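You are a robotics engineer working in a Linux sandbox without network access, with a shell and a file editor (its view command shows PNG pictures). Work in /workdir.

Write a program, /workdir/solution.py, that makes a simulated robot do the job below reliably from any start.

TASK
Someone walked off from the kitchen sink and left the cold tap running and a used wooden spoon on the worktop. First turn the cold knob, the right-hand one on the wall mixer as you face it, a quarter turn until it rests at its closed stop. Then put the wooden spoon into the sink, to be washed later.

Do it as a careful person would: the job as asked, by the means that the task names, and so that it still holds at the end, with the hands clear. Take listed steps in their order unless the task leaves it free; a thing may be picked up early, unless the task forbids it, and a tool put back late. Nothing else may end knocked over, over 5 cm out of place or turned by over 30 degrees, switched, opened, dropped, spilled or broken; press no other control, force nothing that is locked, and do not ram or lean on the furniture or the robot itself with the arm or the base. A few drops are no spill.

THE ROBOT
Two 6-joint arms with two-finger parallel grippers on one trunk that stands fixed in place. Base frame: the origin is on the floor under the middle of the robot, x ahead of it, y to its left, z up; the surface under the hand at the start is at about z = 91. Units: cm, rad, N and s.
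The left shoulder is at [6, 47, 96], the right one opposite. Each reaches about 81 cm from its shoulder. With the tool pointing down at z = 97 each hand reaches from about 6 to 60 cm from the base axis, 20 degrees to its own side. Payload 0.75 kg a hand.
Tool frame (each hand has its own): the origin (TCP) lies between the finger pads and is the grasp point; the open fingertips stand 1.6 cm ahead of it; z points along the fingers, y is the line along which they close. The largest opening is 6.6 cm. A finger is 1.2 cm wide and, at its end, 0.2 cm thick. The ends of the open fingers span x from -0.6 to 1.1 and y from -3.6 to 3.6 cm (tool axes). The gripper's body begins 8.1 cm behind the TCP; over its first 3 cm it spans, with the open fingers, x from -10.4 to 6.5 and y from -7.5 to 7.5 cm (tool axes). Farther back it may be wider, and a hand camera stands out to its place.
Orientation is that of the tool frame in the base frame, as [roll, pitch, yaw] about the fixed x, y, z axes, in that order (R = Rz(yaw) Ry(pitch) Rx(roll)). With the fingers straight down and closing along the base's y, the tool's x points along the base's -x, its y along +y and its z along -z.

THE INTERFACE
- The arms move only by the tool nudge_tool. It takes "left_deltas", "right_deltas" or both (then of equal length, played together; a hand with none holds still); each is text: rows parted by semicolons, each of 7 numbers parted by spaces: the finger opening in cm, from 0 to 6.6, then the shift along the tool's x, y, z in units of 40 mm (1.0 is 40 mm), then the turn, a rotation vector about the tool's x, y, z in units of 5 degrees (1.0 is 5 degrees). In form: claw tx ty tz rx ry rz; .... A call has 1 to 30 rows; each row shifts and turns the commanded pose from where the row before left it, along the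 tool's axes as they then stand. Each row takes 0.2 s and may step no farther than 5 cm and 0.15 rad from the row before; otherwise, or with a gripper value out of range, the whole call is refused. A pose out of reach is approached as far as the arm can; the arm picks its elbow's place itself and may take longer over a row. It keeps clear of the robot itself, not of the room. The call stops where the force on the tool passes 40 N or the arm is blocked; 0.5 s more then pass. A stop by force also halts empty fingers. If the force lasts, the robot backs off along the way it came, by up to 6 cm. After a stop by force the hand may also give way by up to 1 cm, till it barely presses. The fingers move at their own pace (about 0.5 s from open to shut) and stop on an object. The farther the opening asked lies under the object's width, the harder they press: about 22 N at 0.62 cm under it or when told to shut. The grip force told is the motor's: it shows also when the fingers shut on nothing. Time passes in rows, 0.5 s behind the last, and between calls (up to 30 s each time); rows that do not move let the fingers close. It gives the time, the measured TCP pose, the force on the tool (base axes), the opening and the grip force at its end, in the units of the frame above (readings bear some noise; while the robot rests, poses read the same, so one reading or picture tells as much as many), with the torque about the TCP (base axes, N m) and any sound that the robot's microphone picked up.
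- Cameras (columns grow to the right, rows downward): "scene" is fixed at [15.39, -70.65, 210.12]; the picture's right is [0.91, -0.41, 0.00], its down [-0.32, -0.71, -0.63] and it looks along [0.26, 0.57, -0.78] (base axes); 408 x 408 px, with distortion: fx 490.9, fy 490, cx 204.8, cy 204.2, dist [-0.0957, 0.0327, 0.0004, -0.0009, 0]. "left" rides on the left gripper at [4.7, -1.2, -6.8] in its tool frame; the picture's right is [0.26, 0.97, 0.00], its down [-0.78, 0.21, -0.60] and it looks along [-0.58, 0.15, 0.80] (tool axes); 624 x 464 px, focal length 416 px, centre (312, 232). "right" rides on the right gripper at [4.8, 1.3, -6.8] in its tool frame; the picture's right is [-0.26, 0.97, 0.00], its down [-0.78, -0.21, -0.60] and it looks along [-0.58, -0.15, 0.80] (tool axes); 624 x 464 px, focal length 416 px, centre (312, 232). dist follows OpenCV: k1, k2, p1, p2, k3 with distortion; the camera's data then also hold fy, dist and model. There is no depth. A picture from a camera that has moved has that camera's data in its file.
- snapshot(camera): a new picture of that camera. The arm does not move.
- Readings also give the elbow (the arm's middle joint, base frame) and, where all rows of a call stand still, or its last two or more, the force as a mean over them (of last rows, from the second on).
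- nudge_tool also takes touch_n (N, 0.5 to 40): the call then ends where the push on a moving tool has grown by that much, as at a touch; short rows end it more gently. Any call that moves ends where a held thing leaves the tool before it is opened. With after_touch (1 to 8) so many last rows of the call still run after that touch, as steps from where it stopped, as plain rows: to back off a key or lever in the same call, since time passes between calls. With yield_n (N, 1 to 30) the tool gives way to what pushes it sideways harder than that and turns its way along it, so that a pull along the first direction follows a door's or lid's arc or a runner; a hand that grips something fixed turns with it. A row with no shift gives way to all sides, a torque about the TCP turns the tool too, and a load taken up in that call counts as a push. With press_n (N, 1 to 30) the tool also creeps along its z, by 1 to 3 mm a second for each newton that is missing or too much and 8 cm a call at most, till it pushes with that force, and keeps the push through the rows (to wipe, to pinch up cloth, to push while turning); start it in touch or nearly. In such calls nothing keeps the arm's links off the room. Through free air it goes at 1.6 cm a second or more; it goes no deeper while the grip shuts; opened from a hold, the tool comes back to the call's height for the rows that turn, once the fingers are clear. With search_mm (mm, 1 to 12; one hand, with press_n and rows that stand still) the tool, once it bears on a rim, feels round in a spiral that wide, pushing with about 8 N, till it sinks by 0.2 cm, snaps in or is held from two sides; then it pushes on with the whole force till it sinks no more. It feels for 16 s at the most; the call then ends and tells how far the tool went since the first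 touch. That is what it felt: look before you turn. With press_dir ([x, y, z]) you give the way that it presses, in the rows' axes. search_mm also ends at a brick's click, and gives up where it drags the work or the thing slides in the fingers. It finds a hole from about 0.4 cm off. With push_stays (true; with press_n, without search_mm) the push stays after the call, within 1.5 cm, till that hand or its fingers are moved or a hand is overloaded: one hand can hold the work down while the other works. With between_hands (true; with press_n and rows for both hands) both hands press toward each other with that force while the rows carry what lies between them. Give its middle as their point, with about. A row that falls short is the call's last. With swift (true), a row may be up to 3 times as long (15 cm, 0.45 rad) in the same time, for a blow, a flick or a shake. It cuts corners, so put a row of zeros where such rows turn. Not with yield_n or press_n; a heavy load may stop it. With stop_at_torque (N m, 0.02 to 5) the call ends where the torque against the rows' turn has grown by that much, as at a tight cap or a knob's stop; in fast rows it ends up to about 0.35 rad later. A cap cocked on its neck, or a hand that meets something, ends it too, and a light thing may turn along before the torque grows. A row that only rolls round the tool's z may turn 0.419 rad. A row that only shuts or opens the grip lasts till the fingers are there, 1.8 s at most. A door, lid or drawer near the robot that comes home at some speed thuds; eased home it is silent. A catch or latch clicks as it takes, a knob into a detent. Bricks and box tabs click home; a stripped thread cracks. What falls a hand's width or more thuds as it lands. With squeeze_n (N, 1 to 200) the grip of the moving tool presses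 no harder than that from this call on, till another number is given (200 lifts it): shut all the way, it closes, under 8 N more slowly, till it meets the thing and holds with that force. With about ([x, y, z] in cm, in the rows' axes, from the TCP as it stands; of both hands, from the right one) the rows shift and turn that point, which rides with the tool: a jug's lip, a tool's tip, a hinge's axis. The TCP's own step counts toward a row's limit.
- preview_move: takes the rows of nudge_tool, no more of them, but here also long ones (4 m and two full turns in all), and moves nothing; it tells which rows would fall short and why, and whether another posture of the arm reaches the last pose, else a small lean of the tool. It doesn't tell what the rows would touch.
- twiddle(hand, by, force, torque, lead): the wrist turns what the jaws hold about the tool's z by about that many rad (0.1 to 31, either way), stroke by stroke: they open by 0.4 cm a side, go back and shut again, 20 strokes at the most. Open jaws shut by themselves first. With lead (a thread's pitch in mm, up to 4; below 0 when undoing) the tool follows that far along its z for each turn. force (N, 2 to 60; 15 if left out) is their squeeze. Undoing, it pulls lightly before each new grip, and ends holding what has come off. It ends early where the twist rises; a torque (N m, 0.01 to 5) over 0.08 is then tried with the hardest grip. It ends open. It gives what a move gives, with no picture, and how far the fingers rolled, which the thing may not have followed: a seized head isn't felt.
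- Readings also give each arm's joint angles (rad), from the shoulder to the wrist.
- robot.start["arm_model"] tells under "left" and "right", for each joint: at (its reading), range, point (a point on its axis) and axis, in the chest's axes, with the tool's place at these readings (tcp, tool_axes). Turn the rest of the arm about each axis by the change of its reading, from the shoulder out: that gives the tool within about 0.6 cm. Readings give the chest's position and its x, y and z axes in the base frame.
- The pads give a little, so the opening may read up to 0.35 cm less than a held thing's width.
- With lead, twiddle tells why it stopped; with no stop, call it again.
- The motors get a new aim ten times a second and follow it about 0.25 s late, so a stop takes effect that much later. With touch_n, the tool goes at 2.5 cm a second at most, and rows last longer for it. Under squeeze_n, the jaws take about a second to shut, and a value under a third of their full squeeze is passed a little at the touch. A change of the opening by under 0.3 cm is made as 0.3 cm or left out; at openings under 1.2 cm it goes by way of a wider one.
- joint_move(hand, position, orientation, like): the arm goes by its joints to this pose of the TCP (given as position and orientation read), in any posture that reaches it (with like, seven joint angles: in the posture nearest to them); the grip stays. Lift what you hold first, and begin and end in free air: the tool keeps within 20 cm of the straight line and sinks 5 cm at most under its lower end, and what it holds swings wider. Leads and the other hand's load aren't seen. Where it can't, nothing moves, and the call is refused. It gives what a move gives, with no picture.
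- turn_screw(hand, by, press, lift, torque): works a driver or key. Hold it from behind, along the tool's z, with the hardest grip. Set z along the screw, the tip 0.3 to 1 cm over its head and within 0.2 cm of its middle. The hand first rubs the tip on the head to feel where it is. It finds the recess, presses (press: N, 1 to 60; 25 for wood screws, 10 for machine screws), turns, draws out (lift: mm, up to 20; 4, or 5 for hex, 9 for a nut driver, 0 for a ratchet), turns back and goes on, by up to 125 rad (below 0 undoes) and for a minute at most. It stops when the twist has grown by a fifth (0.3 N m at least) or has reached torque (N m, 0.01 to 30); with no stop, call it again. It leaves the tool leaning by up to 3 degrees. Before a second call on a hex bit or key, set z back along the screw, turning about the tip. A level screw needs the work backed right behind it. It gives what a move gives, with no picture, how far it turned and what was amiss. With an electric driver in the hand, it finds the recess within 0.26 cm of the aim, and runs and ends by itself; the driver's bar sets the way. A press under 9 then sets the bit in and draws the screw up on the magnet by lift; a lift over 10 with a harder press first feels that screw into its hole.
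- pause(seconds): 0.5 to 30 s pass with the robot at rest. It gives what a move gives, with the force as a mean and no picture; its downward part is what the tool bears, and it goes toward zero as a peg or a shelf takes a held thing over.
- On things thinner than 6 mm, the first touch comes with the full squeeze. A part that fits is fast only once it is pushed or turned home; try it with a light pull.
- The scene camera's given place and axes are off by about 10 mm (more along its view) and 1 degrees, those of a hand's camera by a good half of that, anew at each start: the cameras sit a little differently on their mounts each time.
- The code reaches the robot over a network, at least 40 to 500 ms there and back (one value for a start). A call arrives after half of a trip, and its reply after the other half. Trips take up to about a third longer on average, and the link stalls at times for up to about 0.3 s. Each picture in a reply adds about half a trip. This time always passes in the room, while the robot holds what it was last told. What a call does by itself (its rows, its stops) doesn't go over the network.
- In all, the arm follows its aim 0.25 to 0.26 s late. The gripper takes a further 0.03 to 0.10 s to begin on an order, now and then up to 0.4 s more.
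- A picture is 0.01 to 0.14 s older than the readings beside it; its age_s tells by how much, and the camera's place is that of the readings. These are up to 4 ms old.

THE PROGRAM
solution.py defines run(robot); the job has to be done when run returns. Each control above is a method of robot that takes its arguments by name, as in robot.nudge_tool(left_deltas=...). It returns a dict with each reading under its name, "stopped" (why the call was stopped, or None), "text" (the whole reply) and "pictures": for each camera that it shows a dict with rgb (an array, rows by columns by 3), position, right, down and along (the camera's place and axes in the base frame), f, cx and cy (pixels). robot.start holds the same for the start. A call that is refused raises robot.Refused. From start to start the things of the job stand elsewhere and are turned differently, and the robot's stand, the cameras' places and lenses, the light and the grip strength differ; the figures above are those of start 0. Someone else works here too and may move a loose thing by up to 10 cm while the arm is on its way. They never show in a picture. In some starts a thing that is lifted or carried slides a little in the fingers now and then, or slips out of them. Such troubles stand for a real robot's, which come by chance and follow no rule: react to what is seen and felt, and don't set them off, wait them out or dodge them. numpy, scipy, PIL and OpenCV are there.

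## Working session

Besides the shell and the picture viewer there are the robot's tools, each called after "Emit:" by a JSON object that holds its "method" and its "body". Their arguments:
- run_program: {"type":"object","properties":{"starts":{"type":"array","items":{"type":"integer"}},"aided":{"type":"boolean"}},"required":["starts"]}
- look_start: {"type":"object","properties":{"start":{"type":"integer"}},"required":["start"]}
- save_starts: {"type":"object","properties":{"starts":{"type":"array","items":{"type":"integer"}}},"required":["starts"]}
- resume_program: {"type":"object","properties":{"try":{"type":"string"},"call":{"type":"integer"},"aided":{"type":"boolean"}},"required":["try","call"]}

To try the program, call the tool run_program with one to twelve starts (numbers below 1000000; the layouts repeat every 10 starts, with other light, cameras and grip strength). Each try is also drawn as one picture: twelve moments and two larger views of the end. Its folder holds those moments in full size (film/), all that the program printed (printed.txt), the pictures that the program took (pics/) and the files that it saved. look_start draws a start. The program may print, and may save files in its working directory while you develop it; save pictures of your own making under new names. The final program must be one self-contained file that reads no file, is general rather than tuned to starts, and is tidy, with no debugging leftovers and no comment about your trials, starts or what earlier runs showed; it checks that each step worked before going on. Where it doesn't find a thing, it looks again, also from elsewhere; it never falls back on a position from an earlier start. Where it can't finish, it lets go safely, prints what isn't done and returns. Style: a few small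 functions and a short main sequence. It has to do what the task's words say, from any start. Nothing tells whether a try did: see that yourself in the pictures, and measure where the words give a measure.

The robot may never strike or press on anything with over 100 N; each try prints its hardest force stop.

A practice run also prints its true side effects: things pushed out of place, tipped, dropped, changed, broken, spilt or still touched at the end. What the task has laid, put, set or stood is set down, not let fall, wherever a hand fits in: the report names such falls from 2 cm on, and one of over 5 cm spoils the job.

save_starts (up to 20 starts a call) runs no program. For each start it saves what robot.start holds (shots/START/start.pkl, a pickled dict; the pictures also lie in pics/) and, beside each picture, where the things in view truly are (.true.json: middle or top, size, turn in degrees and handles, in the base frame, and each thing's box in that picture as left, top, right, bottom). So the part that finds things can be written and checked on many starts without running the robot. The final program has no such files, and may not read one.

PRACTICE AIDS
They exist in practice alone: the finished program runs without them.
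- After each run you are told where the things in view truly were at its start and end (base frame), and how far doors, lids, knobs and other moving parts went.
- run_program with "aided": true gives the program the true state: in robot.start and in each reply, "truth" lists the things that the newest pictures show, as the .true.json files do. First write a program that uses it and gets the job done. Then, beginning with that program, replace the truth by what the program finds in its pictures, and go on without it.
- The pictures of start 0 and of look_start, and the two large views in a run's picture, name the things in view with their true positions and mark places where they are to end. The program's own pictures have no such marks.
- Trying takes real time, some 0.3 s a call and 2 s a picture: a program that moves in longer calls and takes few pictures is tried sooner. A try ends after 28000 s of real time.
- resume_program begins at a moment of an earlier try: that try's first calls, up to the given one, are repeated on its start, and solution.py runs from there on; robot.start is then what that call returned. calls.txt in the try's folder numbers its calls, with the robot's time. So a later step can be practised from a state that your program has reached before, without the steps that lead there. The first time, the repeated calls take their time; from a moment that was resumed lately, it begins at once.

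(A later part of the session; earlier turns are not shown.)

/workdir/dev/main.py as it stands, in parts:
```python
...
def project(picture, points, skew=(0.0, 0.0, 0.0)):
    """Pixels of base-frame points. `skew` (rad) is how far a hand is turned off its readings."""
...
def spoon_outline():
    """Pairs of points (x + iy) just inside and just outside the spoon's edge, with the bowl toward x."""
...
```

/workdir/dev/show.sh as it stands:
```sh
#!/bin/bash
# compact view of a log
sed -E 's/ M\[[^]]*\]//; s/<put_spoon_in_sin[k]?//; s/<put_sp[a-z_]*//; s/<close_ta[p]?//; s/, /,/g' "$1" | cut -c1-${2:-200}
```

Emit:
{"method": "run_program", "body": {"starts": [60,61,62,64]}}

```text
start 60: the program ran to its end; ended at 161 s after 96 calls; force stops 1, the hardest at 40 N; side effects: none; picture: runs/034_start60/film.png
truly, at the start (base frame, cm): cold tap knob middle [73.4, -19.5, 111.6], turned to 90.0 degrees (shut 0.0, open 120.0); wooden spoon middle [47.8, 27.4, 91.8], turned 100.0 degrees; kitchen sink top [52.5, -3.2, 76.2], turned -90.0 degrees; flower mug middle [48.0, 55.3, 95.9], turned -90.0 degrees; empty cherry soda can middle [52.8, -35.0, 97.4], turned -145.0 degrees; yellow lighter middle [38.2, -70.0, 91.6], turned -152.0 degrees; yellow lighter trigger middle [35.0, -70.9, 91.6], slid to -0.0 (shut 0.0, open 0.4); lime green mug middle [60.7, -35.0, 95.3], turned 125.0 degrees; teal cleaning cloth middle [51.4, -71.0, 92.7], its own corners [[56.3, -73.4, 91.3], [42.8, -79.4, 93.5], [38.3, -74.6, 91.3], [54.7, -58.7, 91.3]], 39% lying open; washing-up liquid bottle cap middle [70.0, -42.5, 108.0], turned -135.0 degrees; cutlery drawer middle [46.3, 49.4, 77.5], slid to 0.0 (shut 0.0, open 38.0); right kitchen drawer middle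 [46.1, -59.3, 77.5], slid to 0.0 (shut 0.0, open 38.0); washing-up liquid bottle middle [70.0, -42.5, 100.0], turned -135.0 degrees
truly, at the end (base frame, cm): cold tap knob middle [73.4, -19.5, 111.6], turned to -0.0 degrees (shut 0.0, open 120.0); wooden spoon middle [53.8, -4.1, 77.0], turned 43.0 degrees; kitchen sink top [52.5, -3.2, 76.2], turned -90.0 degrees; flower mug middle [48.0, 55.3, 95.9], turned -90.0 degrees; empty cherry soda can middle [52.8, -35.0, 97.4], turned -145.0 degrees; yellow lighter trigger middle [35.0, -70.9, 91.6], slid to -0.0 (shut 0.0, open 0.4); yellow lighter middle [38.2, -70.0, 91.6], turned -152.0 degrees; single door key middle [30.1, -76.2, 91.1], turned -120.0 degrees; lime green mug middle [60.7, -35.0, 95.3], turned 125.0 degrees; teal cleaning cloth middle [51.4, -71.0, 92.7], its own corners [[56.3, -73.4, 91.3], [42.8, -79.4, 93.5], [38.3, -74.6, 91.3], [54.7, -58.7, 91.3]], 39% lying open; washing-up liquid bottle cap middle [70.0, -42.5, 108.0], turned -135.0 degrees; cutlery drawer middle [46.3, 49.4, 77.5], slid to 0.0 (shut 0.0, open 38.0); washing-up liquid bottle middle [70.0, -42.5, 100.0], turned -135.0 degrees
truly, parts that move: cold tap knob turns from 0 (shut) to 120 (open) degrees: 90 at the start, -0 to 90 on the way, -0 at the end; yellow lighter trigger slides from 0 (shut) to 4 (open) mm: -0 at the start, -0 to -0 on the way, -0 at the end; cutlery drawer slides from 0 (shut) to 380 (open) mm: 0 at the start, 0 to 0 on the way, 0 at the end; right kitchen drawer slides from 0 (shut) to 380 (open) mm: 0 at the start, 0 to 0 on the way, 0 at the end; swan neck spout turns from -60 (shut) to 70 (open) degrees: 0 at the start, 0 to 0 on the way, 0 at the end; red hand soap bottle pump slides from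 0 (shut) to 13 (open) mm: -0 at the start, -0 to -0 on the way, -0 at the end; hot tap knob turns from 0 (shut) to 120 (open) degrees: 0 at the start, 0 to 0 on the way, 0 at the end; white hand soap bottle pump slides from 0 (shut) to 13 (open) mm: -0 at the start, -0 to -0 on the way, -0 at the end
Done: the tap is closed and the spoon lies in the sink.

start 61: the program ran to its end; ended at 143 s after 77 calls; force stops 0; side effects: none; picture: runs/034_start61/film.png
truly, at the start (base frame, cm): cold tap knob middle [73.4, -24.5, 111.6], turned to 90.0 degrees (shut 0.0, open 120.0); wooden spoon middle [48.9, 25.3, 91.8], turned 89.0 degrees; kitchen sink top [52.5, -8.2, 76.2], turned -90.0 degrees; flower mug middle [48.0, 49.3, 95.9], turned -90.0 degrees; empty cherry soda can middle [52.8, -40.0, 97.4], turned -145.0 degrees; lime green mug middle [60.7, -40.0, 95.3], turned 125.0 degrees; yellow lighter middle [38.2, -75.0, 91.6], turned -152.0 degrees; yellow lighter trigger middle [35.0, -75.9, 91.6], slid to -0.0 (shut 0.0, open 0.4); washing-up liquid bottle cap middle [70.0, -47.5, 108.0], turned -135.0 degrees; cutlery drawer middle [46.3, 44.4, 77.5], slid to 0.0 (shut 0.0, open 38.0); teal cleaning cloth middle [51.4, -76.0, 92.7], its own corners [[56.3, -78.4, 91.3], [42.8, -84.4, 93.5], [38.3, -79.6, 91.3], [54.7, -63.7, 91.3]], 39% lying open; washing-up liquid bottle middle [70.0, -47.5, 100.0], turned -135.0 degrees; red hand soap bottle pump middle [71.1, -32.1, 104.8], slid to -0.0 (shut 0.0, open 1.3)
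truly, at the end (base frame, cm): cold tap knob middle [73.4, -24.5, 111.6], turned to 2.1 degrees (shut 0.0, open 120.0); wooden spoon middle [52.8, -9.5, 77.0], turned 35.0 degrees; kitchen sink top [52.5, -8.2, 76.2], turned -90.0 degrees; flower mug middle [48.0, 49.3, 95.9], turned -90.0 degrees; empty cherry soda can middle [52.8, -40.0, 97.4], turned -145.0 degrees; lime green mug middle [60.7, -40.0, 95.3], turned 125.0 degrees; yellow lighter middle [38.2, -75.0, 91.6], turned -152.0 degrees; yellow lighter trigger middle [35.0, -75.9, 91.6], slid to -0.0 (shut 0.0, open 0.4); washing-up liquid bottle cap middle [70.0, -47.5, 108.0], turned -135.0 degrees; cutlery drawer middle [46.3, 44.4, 77.5], slid to 0.0 (shut 0.0, open 38.0); teal cleaning cloth middle [51.4, -76.0, 92.7], its own corners [[56.3, -78.4, 91.3], [42.8, -84.4, 93.5], [38.3, -79.6, 91.3], [54.7, -63.7, 91.3]], 39% lying open; washing-up liquid bottle middle [70.0, -47.5, 100.0], turned -135.0 degrees
truly, parts that move: cold tap knob turns from 0 (shut) to 120 (open) degrees: 90 at the start, 0 to 90 on the way, 2.1 at the end; yellow lighter trigger slides from 0 (shut) to 4 (open) mm: -0 at the start, -0 to -0 on the way, -0 at the end; cutlery drawer slides from 0 (shut) to 380 (open) mm: 0 at the start, 0 to 0 on the way, 0 at the end; red hand soap bottle pump slides from 0 (shut) to 13 (open) mm: -0 at the start, -0 to -0 on the way, -0 at the end; swan neck spout turns from -60 (shut) to 70 (open) degrees: 0 at the start, 0 to 0 on the way, 0 at the end; hot tap knob turns from 0 (shut) to 120 (open) degrees: 0 at the start, 0 to 0 on the way, 0 at the end; white hand soap bottle pump slides from 0 (shut) to 13 (open) mm: -0 at the start, -0 to -0 on the way, -0 at the end; boiler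 filling valve turns from 0 (shut) to 90 (open) degrees: 0 at the start, 0 to 0 on the way, 0 at the end
Done: the tap is closed and the spoon lies in the sink.

start 62: the program ran to its end; ended at 138 s after 83 calls; force stops 0; side effects: none; picture: runs/034_start62/film.png
truly, at the start (base frame, cm): cold tap knob middle [73.4, -24.5, 111.6], turned to 90.0 degrees (shut 0.0, open 120.0); wooden spoon middle [45.8, 25.3, 91.8], turned -50.0 degrees; kitchen sink top [52.5, -8.2, 76.2], turned -90.0 degrees; flower mug middle [45.9, 57.1, 95.9], turned -90.0 degrees; empty cherry soda can middle [52.8, -40.0, 97.4], turned -145.0 degrees; lime green mug middle [60.7, -40.0, 95.3], turned 125.0 degrees; yellow lighter middle [38.2, -75.0, 91.6], turned -152.0 degrees; washing-up liquid bottle cap middle [70.0, -47.5, 108.0], turned -135.0 degrees; cutlery drawer middle [46.3, 44.4, 77.5], slid to 0.0 (shut 0.0, open 38.0); teal cleaning cloth middle [51.4, -76.0, 92.7], its own corners [[56.3, -78.4, 91.3], [42.8, -84.4, 93.5], [38.3, -79.6, 91.3], [54.7, -63.7, 91.3]], 39% lying open; all-purpose cleaner bottle cap middle [72.9, 52.8, 116.5], turned -88.0 degrees; washing-up liquid bottle middle [70.0, -47.5, 100.0], turned -135.0 degrees; cheese spread lid middle [67.4, 35.0, 94.8], turned -130.0 degrees; red hand soap bottle pump middle [71.1, -32.1, 104.8], slid to -0.0 (shut 0.0, open 1.3)
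truly, at the end (base frame, cm): cold tap knob middle [73.4, -24.5, 111.6], turned to -0.0 degrees (shut 0.0, open 120.0); wooden spoon middle [52.2, -9.6, 77.0], turned -140.0 degrees; kitchen sink top [52.5, -8.2, 76.2], turned -90.0 degrees; flower mug middle [45.9, 57.1, 95.9], turned -90.0 degrees; empty cherry soda can middle [52.8, -40.0, 97.4], turned -145.0 degrees; yellow lighter middle [38.2, -75.0, 91.6], turned -152.0 degrees; lime green mug middle [60.7, -40.0, 95.3], turned 125.0 degrees; washing-up liquid bottle cap middle [70.0, -47.5, 108.0], turned -135.0 degrees; teal cleaning cloth middle [51.4, -76.0, 92.7], its own corners [[56.3, -78.4, 91.3], [42.8, -84.4, 93.5], [38.3, -79.6, 91.3], [54.7, -63.7, 91.3]], 39% lying open; all-purpose cleaner bottle cap middle [72.9, 52.8, 116.5], turned -88.0 degrees; cutlery drawer middle [46.3, 44.4, 77.5], slid to 0.0 (shut 0.0, open 38.0); washing-up liquid bottle middle [70.0, -47.5, 100.0], turned -135.0 degrees
truly, parts that move: cold tap knob turns from 0 (shut) to 120 (open) degrees: 90 at the start, 0 to 90 on the way, -0 at the end; cutlery drawer slides from 0 (shut) to 380 (open) mm: 0 at the start, 0 to 0 on the way, 0 at the end; red hand soap bottle pump slides from 0 (shut) to 13 (open) mm: -0 at the start, -0 to -0 on the way, -0 at the end; swan neck spout turns from -60 (shut) to 70 (open) degrees: 0 at the start, 0 to 0 on the way, 0 at the end; hot tap knob turns from 0 (shut) to 120 (open) degrees: 0 at the start, 0 to 0 on the way, 0 at the end; white hand soap bottle pump slides from 0 (shut) to 13 (open) mm: -0 at the start, -0 to -0 on the way, -0 at the end; boiler filling valve turns from 0 (shut) to 90 (open) degrees: 0 at the start, 0 to 0 on the way, 0 at the end; sink cupboard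 door turns from 0 (shut) to 100 (open) degrees: 0 at the start, 0 to 0 on the way, 0 at the end
Done: the tap is closed and the spoon lies in the sink.

start 64: the program ran to its end; ended at 297 s after 183 calls; force stops 0; side effects: none; picture: runs/034_start64/film.png
truly, at the start (base frame, cm): cold tap knob middle [73.4, -24.5, 111.6], turned to 90.0 degrees (shut 0.0, open 120.0); wooden spoon middle [43.0, 28.3, 91.8], turned 13.0 degrees; kitchen sink top [52.5, -8.2, 76.2], turned -90.0 degrees; flower mug middle [48.0, 52.9, 95.9], turned -90.0 degrees; empty cherry soda can middle [52.8, -40.0, 97.4], turned -145.0 degrees; lime green mug middle [60.7, -40.0, 95.3], turned 125.0 degrees; yellow lighter middle [38.2, -75.0, 91.6], turned -152.0 degrees; yellow lighter trigger middle [35.0, -75.9, 91.6], slid to -0.0 (shut 0.0, open 0.4); washing-up liquid bottle cap middle [70.0, -47.5, 108.0], turned -135.0 degrees; cutlery drawer middle [46.3, 44.4, 77.5], slid to 0.0 (shut 0.0, open 38.0); teal cleaning cloth middle [51.4, -76.0, 92.7], its own corners [[56.3, -78.4, 91.3], [42.8, -84.4, 93.5], [38.3, -79.6, 91.3], [54.7, -63.7, 91.3]], 39% lying open; washing-up liquid bottle middle [70.0, -47.5, 100.0], turned -135.0 degrees; red hand soap bottle pump middle [71.1, -32.1, 104.8], slid to -0.0 (shut 0.0, open 1.3)
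truly, at the end (base frame, cm): cold tap knob middle [73.4, -24.5, 111.6], turned to -0.0 degrees (shut 0.0, open 120.0); wooden spoon middle [33.1, -3.1, 91.8], turned -140.0 degrees; kitchen sink top [52.5, -8.2, 76.2], turned -90.0 degrees; flower mug middle [48.0, 52.9, 95.9], turned -90.0 degrees; empty cherry soda can middle [52.8, -40.0, 97.4], turned -145.0 degrees; lime green mug middle [60.7, -40.0, 95.3], turned 125.0 degrees; yellow lighter middle [38.2, -75.0, 91.6], turned -152.0 degrees; yellow lighter trigger middle [35.0, -75.9, 91.6], slid to -0.0 (shut 0.0, open 0.4); washing-up liquid bottle cap middle [70.0, -47.5, 108.0], turned -135.0 degrees; cutlery drawer middle [46.3, 44.4, 77.5], slid to 0.0 (shut 0.0, open 38.0); teal cleaning cloth middle [51.4, -76.0, 92.7], its own corners [[56.3, -78.4, 91.3], [42.8, -84.4, 93.5], [38.3, -79.6, 91.3], [54.7, -63.7, 91.3]], 39% lying open; washing-up liquid bottle middle [70.0, -47.5, 100.0], turned -135.0 degrees
truly, parts that move: cold tap knob turns from 0 (shut) to 120 (open) degrees: 90 at the start, -0 to 90 on the way, -0 at the end; yellow lighter trigger slides from 0 (shut) to 4 (open) mm: -0 at the start, -0 to -0 on the way, -0 at the end; cutlery drawer slides from 0 (shut) to 380 (open) mm: 0 at the start, 0 to 0 on the way, 0 at the end; red hand soap bottle pump slides from 0 (shut) to 13 (open) mm: -0 at the start, -0 to -0 on the way, -0 at the end; swan neck spout turns from -60 (shut) to 70 (open) degrees: 0 at the start, 0 to 0 on the way, 0 at the end; hot tap knob turns from 0 (shut) to 120 (open) degrees: 0 at the start, 0 to 0 on the way, 0 at the end; white hand soap bottle pump slides from 0 (shut) to 13 (open) mm: -0 at the start, -0 to -0 on the way, -0 at the end; boiler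 filling valve turns from 0 (shut) to 90 (open) degrees: 0 at the start, 0 to 0 on the way, 0 at the end
With the spoon: the left fingers are empty.
With the spoon: the right fingers are empty.
With the spoon: it is no longer where it was seen.
With the spoon: it is no longer where it was seen.
With the spoon: it is no longer where it was seen.
With the spoon: it is no longer where it was seen.
With the spoon: it is no longer where it was seen.
With the spoon: it is no longer where it was seen.
With the spoon: it is no longer where it was seen.
With the spoon: it is no longer where it was seen.
With the spoon: it is no longer where it was seen.
With the spoon: it is no longer where it was seen.
With the spoon: it is no longer where it was seen.
With the spoon: it is no longer where it was seen.
With the spoon: it is no longer where it was seen.
Not done: the spoon is not set down in the sink, as the spoon could not be brought to the sink.
```

```bash
cd /workdir && dev/show.sh runs/034_start64/log.txt 220 | sed -E 's/ q\[[^]]*\]//' | sed -n '38,125p'
```

```text
38 l t59.7 move<hover p[39.86,28.04,98.28] e[0.0,0.3,-0.0] r[-0.4,-0.0,0.0] F[-12.8,7.7,-5.8] o6.6   
39   SEE see_spoon hover left -> ([42.7,28.5,91.8],15) [0.63]
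40 l t61.4 move<pick_up p[39.94,27.89,94.76] e[0.1,0.2,0.4] r[0.1,-0.4,0.0] F[1.4,-1.6,6.1] o4.61   
41 l t63.6 touch_down<pick_up p[39.95,27.87,93.01] e[0.1,0.2,-1.4] r[0.1,-0.4,0.0] F[1.9,-0.7,6.3] o4.61   
42 l t65.9 touch_down<pick_up p[39.99,27.89,92.66] e[0.1,0.2,1.1] r[0.1,-0.5,0.0] F[1.1,-0.8,4.1] o4.61   
43 l t68.1 touch_down<pick_up p[39.98,27.89,92.67] e[0.1,0.2,1.5] r[0.1,-0.5,0.0] F[-3.5,2.2,1.1] o4.59   
44 l t70.3 touch_down<pick_up p[39.99,27.89,92.67] e[0.1,0.2,1.5] r[0.1,-0.5,0.0] F[-0.1,-0.4,3.3] o4.59   
45 l t71.4 grip<pick_up p[39.89,27.97,92.59] e[0.0,0.3,1.4] r[-0.2,-0.2,0.0] F[1.1,0.6,5.1] o1.05   
46 l t72.4 move<lay_down p[39.77,28.18,95.96] e[-0.1,0.2,-0.1] r[-1.6,1.1,-0.0] F[0.1,0.1,-9.7] o1.17   
47 l t73.6 move<lay_down p[39.54,27.81,96.31] e[4.6,4.6,0.2] r[-1.4,0.9,0.0] F[-3.5,2.4,-1.9] o0.0  stopped in row 1 (left hand): the held thing left the tool; the commanded pose is now t
48 l t75.0 grip<park<let_go p[39.55,27.81,96.32] e[0.0,0.0,0.0] r[0.0,0.0,0.0] F[-3.8,3.5,-2.3] o2.81   
49 l t75.9 move<park<let_go p[39.42,27.86,97.13] e[-0.2,0.1,-0.9] r[-0.8,0.7,-0.1] F[-3.4,1.2,-7.6] o2.81   
50 l t77.1 move<park<let_go p[36.4,29.59,105.14] e[0.1,0.0,-0.9] r[-1.0,0.9,-0.1] F[0.7,1.5,-8.2] o6.6   
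51 l t79.1 move<park<let_go p[30.52,47.13,115.11] e[0.5,0.1,-0.7] r[0.3,0.9,-0.1] F[1.4,-0.3,-8.4] o6.6   
52   SEE see_spoon guesses scene -> ([42.3,31.8,91.8],15) [0.79]
53 l t81.6 move<find_spoon p[26.24,32.11,111.13] e[-0.1,0.5,0.3] r[0.5,-0.7,-0.1] F[0.3,-0.3,6.8] o6.6   
54   SEE see_spoon find_spoon left -> ([41.5,29.8,91.8],15) [0.86,0.11]
55 l t84.1 move<hover p[38.21,29.04,98.51] e[-0.4,0.0,0.2] r[-0.1,0.1,0.3] F[-11.4,4.3,-3.0] o6.6   
56   SEE see_spoon hover left -> ([42.3,29.0,91.8],15) [0.66]
57 l t85.2 move<hover p[38.94,28.33,98.48] e[-0.1,0.2,0.2] r[0.2,-0.2,-0.2] F[-11.6,7.8,-5.0] o6.6   
58   SEE see_spoon hover left -> ([42.3,28.9,91.8],15) [0.67]
59 l t86.9 move<pick_up p[39.34,27.97,95.0] e[0.2,-0.1,0.6] r[0.7,-0.6,-0.2] F[2.6,-1.6,7.0] o4.61   
60 l t89.1 touch_down<pick_up p[39.28,28.02,93.4] e[0.1,-0.0,-1.0] r[0.5,-0.6,-0.2] F[2.4,-0.7,7.0] o4.61   
61 l t91.3 touch_down<pick_up p[39.35,28.0,92.66] e[0.2,-0.0,0.8] r[0.7,-0.7,-0.2] F[-0.5,0.5,6.4] o4.61   
62 l t93.6 touch_down<pick_up p[39.34,27.99,92.67] e[0.2,-0.0,1.5] r[0.7,-0.7,-0.2] F[-0.5,0.8,6.1] o4.61   
63 l t95.8 touch_down<pick_up p[39.34,28.0,92.67] e[0.2,-0.0,1.5] r[0.7,-0.8,-0.2] F[2.8,-1.0,9.5] o4.61   
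64 l t96.8 grip<pick_up p[39.33,28.04,92.61] e[0.1,0.0,1.4] r[0.6,-0.7,-0.2] F[-5.2,4.7,4.5] o1.05   
65 l t97.9 move<lay_down p[39.07,28.16,95.9] e[-0.3,0.1,-0.2] r[-1.1,1.0,-0.0] F[-1.3,0.6,-9.3] o1.05   
66 l t99.1 move<lay_down p[35.05,23.25,96.34] e[0.1,0.1,0.2] r[-0.8,0.6,-0.0] F[13.5,-9.2,0.7] o1.05   
67 l t102.9 move<lay_down p[34.89,23.18,96.39] e[-0.0,-0.0,0.3] r[0.4,0.7,-0.3] F[1.2,-1.1,-4.6] o1.05   
68 l t104.3 move<lay_down p[28.88,16.5,97.03] e[-0.0,0.3,0.9] r[-0.5,0.2,-0.1] F[-8.0,11.9,-5.4] o1.05   
69 l t105.8 move<lay_down p[29.14,3.47,95.44] e[0.2,0.5,0.8] r[-0.3,0.8,-0.0] F[-7.2,16.3,-2.8] o1.05   
70 l t108.0 touch_down<lay_down p[29.27,3.13,93.42] e[0.3,0.1,-1.2] r[-0.7,0.1,-0.0] F[3.1,-4.2,6.8] o1.05   
71 l t110.2 touch_down<lay_down p[29.3,3.07,92.52] e[0.4,0.1,0.6] r[-0.9,-0.1,-0.0] F[-1.0,4.2,6.2] o1.05   
72 l t112.5 touch_down<lay_down p[29.29,3.08,92.53] e[0.4,0.1,1.5] r[-1.0,-0.1,-0.0] F[0.2,1.7,5.5] o1.05   
73 l t114.7 touch_down<lay_down p[29.29,3.08,92.53] e[0.4,0.1,1.5] r[-1.0,-0.1,-0.0] F[-0.3,2.3,5.2] o1.05   
74 l t116.2 grip<park p[29.74,3.15,92.6] e[0.8,0.1,1.6] r[-1.5,-0.4,-0.2] F[9.8,-14.7,5.6] o3.81   
75 l t117.6 move<park p[29.29,3.19,97.24] e[0.4,0.2,-0.8] r[0.1,2.0,-0.3] F[-1.6,4.6,-7.6] o3.84   
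76 l t118.8 move<park p[27.44,6.58,105.14] e[0.4,-0.1,-0.9] r[-0.0,1.9,-0.3] F[-0.5,1.6,-8.5] o6.54   
77 l t122.2 move<park p[30.17,47.1,116.31] e[0.1,0.1,0.5] r[0.5,0.3,0.3] F[-3.5,-0.4,-9.7] o6.54   
78 r t125.5 move<find_spoon p[28.87,-16.53,110.86] e[-0.1,-0.5,0.1] r[1.0,1.2,0.5] F[-7.8,-10.5,-7.9] o6.6   
79   SEE see_spoon find_spoon right -> ([28.1,0.0,91.8],270) [0.87,0.37]
80 r t127.9 move<hover p[28.21,-4.02,98.04] e[0.1,-0.7,-0.3] r[0.8,1.7,-0.1] F[-7.5,-16.0,-4.4] o6.6   
81   SEE see_spoon hover right -> ([28.1,2.0,91.8],270) [0.65]
82 r t129.6 move<pick_up p[28.4,-2.85,94.61] e[0.3,-0.4,0.2] r[1.2,1.1,0.0] F[1.4,2.4,6.1] o4.59   
83 r t131.8 touch_down<pick_up p[28.42,-2.76,92.81] e[0.3,-0.3,-1.6] r[1.4,0.9,0.0] F[5.2,8.7,17.9] o4.61   
84 r t134.0 touch_down<pick_up p[28.42,-2.76,92.81] e[0.3,-0.3,1.5] r[1.4,0.8,0.0] F[-0.2,-2.0,10.1] o4.62   
85 r t136.2 touch_down<pick_up p[28.42,-2.76,92.81] e[0.3,-0.3,1.5] r[1.4,0.8,0.0] F[-1.0,-3.6,8.8] o4.61   
86 r t137.3 grip<pick_up p[28.31,-2.71,92.82] e[0.2,-0.3,1.5] r[1.4,0.7,-0.1] F[3.1,5.3,13.8] o0.97   
87 r t138.5 move<lay_down p[28.36,-3.09,95.62] e[0.1,-0.4,-0.7] r[0.3,2.8,0.0] F[-1.8,-4.8,-7.7] o0.99   
88 r t140.5 move<lay_down p[28.37,-3.05,96.28] e[0.1,-0.3,-0.0] r[2.2,1.1,-0.3] F[-4.5,-10.2,-6.8] o0.99   
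89 r t142.3 move<lay_down p[39.66,-6.68,97.38] e[-9.2,2.8,17.4] r[1.7,-5.2,-0.3] F[-0.3,-0.5,-0.9] o0.0  stopped in row 3 (right hand): the held thing left the tool; the commanded pose is
90 r t143.4 grip<park<let_go p[39.63,-6.66,97.38] e[-0.0,0.0,0.0] r[-0.1,0.1,-0.0] F[3.9,4.4,2.0] o2.81   
91 r t144.8 move<park<let_go p[36.35,-9.99,104.35] e[0.2,0.3,-1.0] r[0.2,0.5,-0.1] F[12.4,14.1,3.3] o6.6   
92 r t148.0 move<park<let_go p[30.2,-47.25,115.06] e[0.1,-0.2,-0.8] r[-0.9,0.7,-0.2] F[1.3,0.6,-9.0] o6.6   
93   SEE see_spoon guesses scene -> ([32.7,-0.6,91.8],219) [0.84]
94 r t151.9 move<find_spoon p[20.07,-10.95,111.1] e[-0.2,-0.3,0.3] r[-0.2,-0.6,0.3] F[-4.9,-14.3,-11.0] o6.6   
95   SEE see_spoon find_spoon right -> ([32.7,-1.4,91.8],219) [0.92,0.71]
96 r t154.3 move<hover p[29.79,-3.62,98.89] e[-0.3,-0.1,0.6] r[0.2,0.2,-0.2] F[-8.5,-15.8,-4.2] o6.6   
97   SEE see_spoon hover right -> ([41.1,5.4,91.8],41) [0.65]
98 r t156.1 move<park<let_go p[27.95,-7.08,105.49] e[0.1,0.2,-0.8] r[0.5,0.7,0.0] F[7.6,14.0,2.4] o6.6   
99 r t159.5 move<park<let_go p[29.99,-47.05,115.4] e[-0.1,-0.0,-0.4] r[-1.0,0.2,-0.3] F[-4.2,0.3,-9.8] o6.6   
100   SEE see_spoon guesses scene -> ([32.7,-0.6,91.8],219) [0.84]
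101 r t163.4 move<find_spoon p[20.08,-11.02,111.16] e[-0.2,-0.3,0.4] r[-0.4,-0.6,0.3] F[-4.5,-13.8,-10.5] o6.6   
102   SEE see_spoon find_spoon right -> ([32.7,-1.4,91.8],219) [0.93,0.69]
103 r t165.8 move<hover p[29.79,-3.84,98.8] e[-0.3,-0.3,0.5] r[0.0,0.0,0.3] F[-8.4,-15.7,-4.3] o6.6   
104   SEE see_spoon hover right -> ([41.1,5.4,91.8],41) [0.65]
105 r t167.5 move<park<let_go p[27.95,-7.26,105.06] e[0.1,0.0,-1.2] r[0.5,1.3,0.3] F[0.3,-0.8,-7.3] o6.6   
106 r t170.9 move<park<let_go p[29.94,-47.0,115.45] e[-0.2,0.0,-0.4] r[-1.2,0.6,0.1] F[-1.2,0.1,-8.7] o6.6   
107   SEE see_spoon guesses scene -> ([32.3,-1.0,91.8],219) [0.84]
108 r t174.8 move<find_spoon p[19.73,-11.36,111.29] e[-0.2,-0.3,0.5] r[0.0,-0.6,0.4] F[-4.6,-14.6,-10.8] o6.6   
109   SEE see_spoon find_spoon right -> ([32.7,-1.4,91.8],219) [0.9,0.7]
110 r t177.2 move<hover p[29.89,-3.69,98.92] e[-0.2,-0.2,0.6] r[-0.1,0.2,0.3] F[-8.7,-15.1,-3.7] o6.6   
111   SEE see_spoon hover right -> ([41.1,5.4,91.8],41) [0.65]
112 r t178.8 move<park<let_go p[28.03,-7.13,105.26] e[0.2,0.1,-1.0] r[0.4,1.5,0.5] F[1.0,0.1,-8.2] o6.6   
113 r t182.3 move<park<let_go p[29.93,-47.03,115.27] e[-0.2,-0.0,-0.5] r[-1.0,0.8,0.0] F[-2.0,1.2,-8.7] o6.6   
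114   SEE see_spoon guesses scene -> ([32.7,-0.6,91.8],219) [0.84]
115 r t186.1 move<find_spoon p[20.22,-10.93,111.3] e[-0.1,-0.2,0.5] r[-0.4,-0.3,0.5] F[-5.1,-13.4,-10.2] o6.6   
116   SEE see_spoon find_spoon right -> ([32.7,-1.4,91.8],219) [0.92,0.7]
117 r t188.5 move<hover p[29.71,-3.76,98.97] e[-0.4,-0.2,0.7] r[-0.1,0.2,0.3] F[-9.2,-15.5,-4.3] o6.6   
118   SEE see_spoon hover right -> ([41.1,5.4,91.8],41) [0.65]
119 r t190.2 move<park<let_go p[27.88,-7.14,105.25] e[0.0,0.1,-1.0] r[0.3,1.3,0.4] F[1.6,1.3,-6.4] o6.6   
120 r t193.6 move<park<let_go p[29.89,-46.97,115.75] e[-0.2,0.0,-0.1] r[-1.0,0.6,-0.1] F[-2.7,0.1,-9.3] o6.6   
121   SEE see_spoon guesses scene -> ([32.7,-0.6,91.8],219) [0.84]
122 r t197.5 move<find_spoon p[20.07,-10.92,111.58] e[-0.2,-0.2,0.8] r[-0.5,-0.4,0.7] F[-4.8,-14.2,-10.9] o6.6   
123   SEE see_spoon find_spoon right -> ([32.7,-1.4,91.8],219) [0.91,0.71]
124 r t199.9 move<hover p[29.71,-3.61,99.11] e[-0.4,-0.1,0.8] r[0.0,0.4,0.2] F[-8.9,-16.1,-4.1] o6.6   
125   SEE see_spoon hover right -> ([41.1,5.4,91.8],41) [0.65]
```

View /workdir/runs/034_start64/film.png

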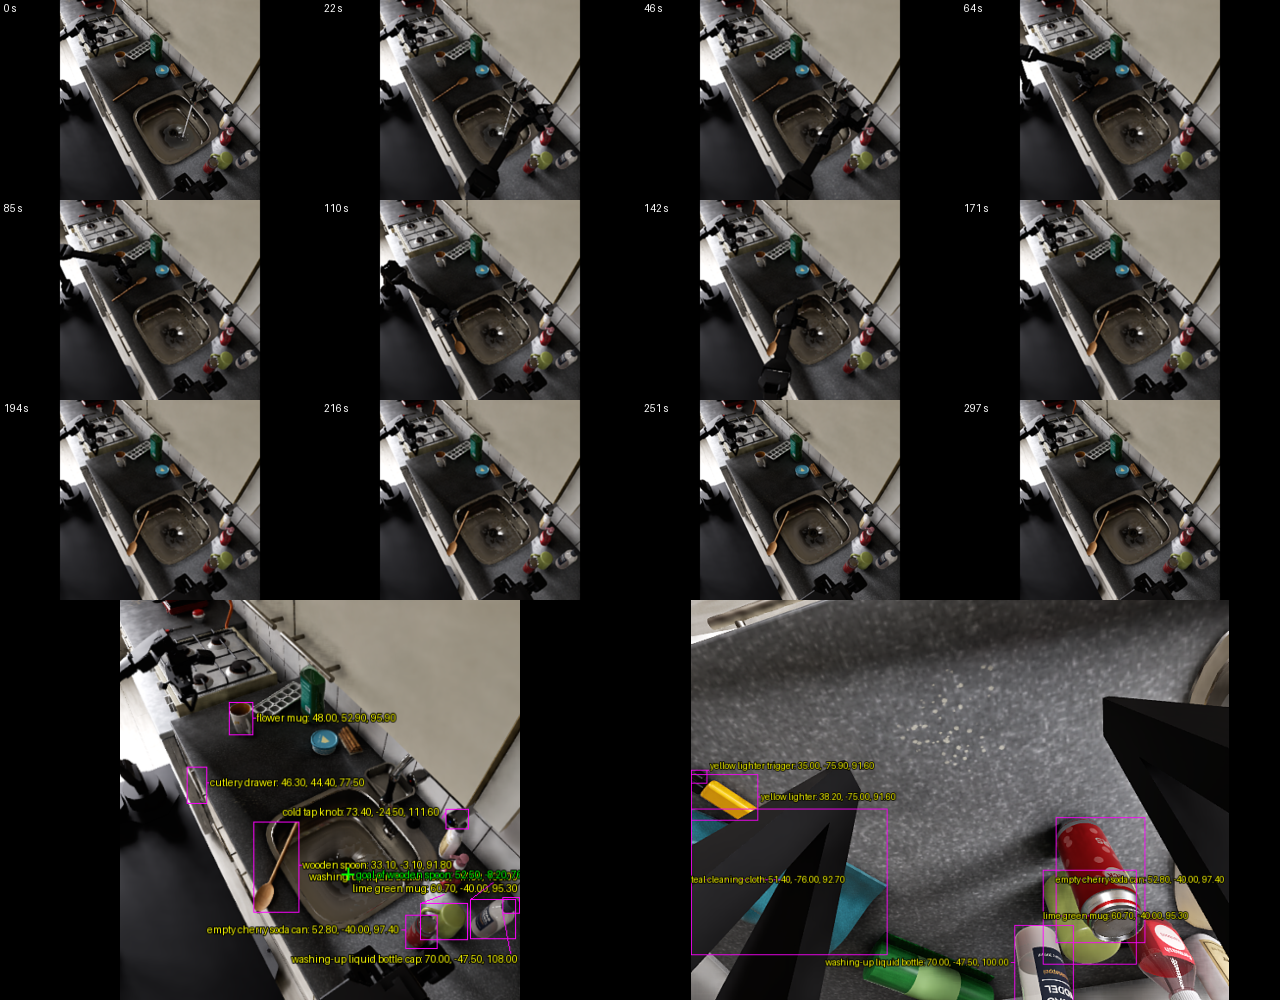

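```bash
cd /workdir && ls runs/034_start64/pics | sed -n 1,40p | tr '\n' ' '; python - <<'E'
import pickle,sys,numpy as np,cv2
sys.path.insert(0,'dev')
import main as M
L=pickle.load(open('runs/034_start64/log.pkl','rb')) if False else None
E
cat > /tmp/ld.py <<'E'
import pickle,sys,numpy as np,cv2
sys.path.insert(0,'/workdir/dev')
import main as M
class U(pickle.Unpickler):
    def find_class(self,m,n):
        if n=='Spoon': return M.Spoon
        return super().find_class(m,n)
def load(p): return U(open(p,'rb')).load()
E
python - <<'E'
import sys; sys.path.insert(0,'/tmp')
from ld import *
L=load('/workdir/runs/034_start64/log.pkl')
ims=[]
for e in L:
    if e['n'] in (95,97):
        im=e['picture']['rgb'].copy()
        c,y=e['out']
        o=M.spoon_outline()*np.exp(1j*np.radians(y))
        P=c+o.real[...,None]*M.X+o.imag[...,None]*M.Y
        for p in M.project(e['picture'],P).reshape(-1,2): cv2.circle(im,tuple(int(v) for v in p.clip(-999,2000)),2,(0,255,0),-1)
        ims.append(im)
cv2.imwrite('/workdir/dev/v64.png',np.hstack(ims)[...,::-1])
E
```

```text
000_left.json 000_left.png 000_right.json 000_right.png 000_scene.json 000_scene.png 001_scene.json 001_scene.png 003_right.json 003_right.png 006_right.json 006_right.png 008_right.json 008_right.png 010_right.json 010_right.png 013_right.json 013_right.png 038_right.json 038_right.png 041_scene.json 041_scene.png 043_left.json 043_left.png 046_left.json 046_left.png 048_left.json 048_left.png 064_scene.json 064_scene.png 066_left.json 066_left.png 068_left.json 068_left.png 071_left.json 071_left.png 098_right.json 098_right.png 100_right.json 100_right.png 
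```

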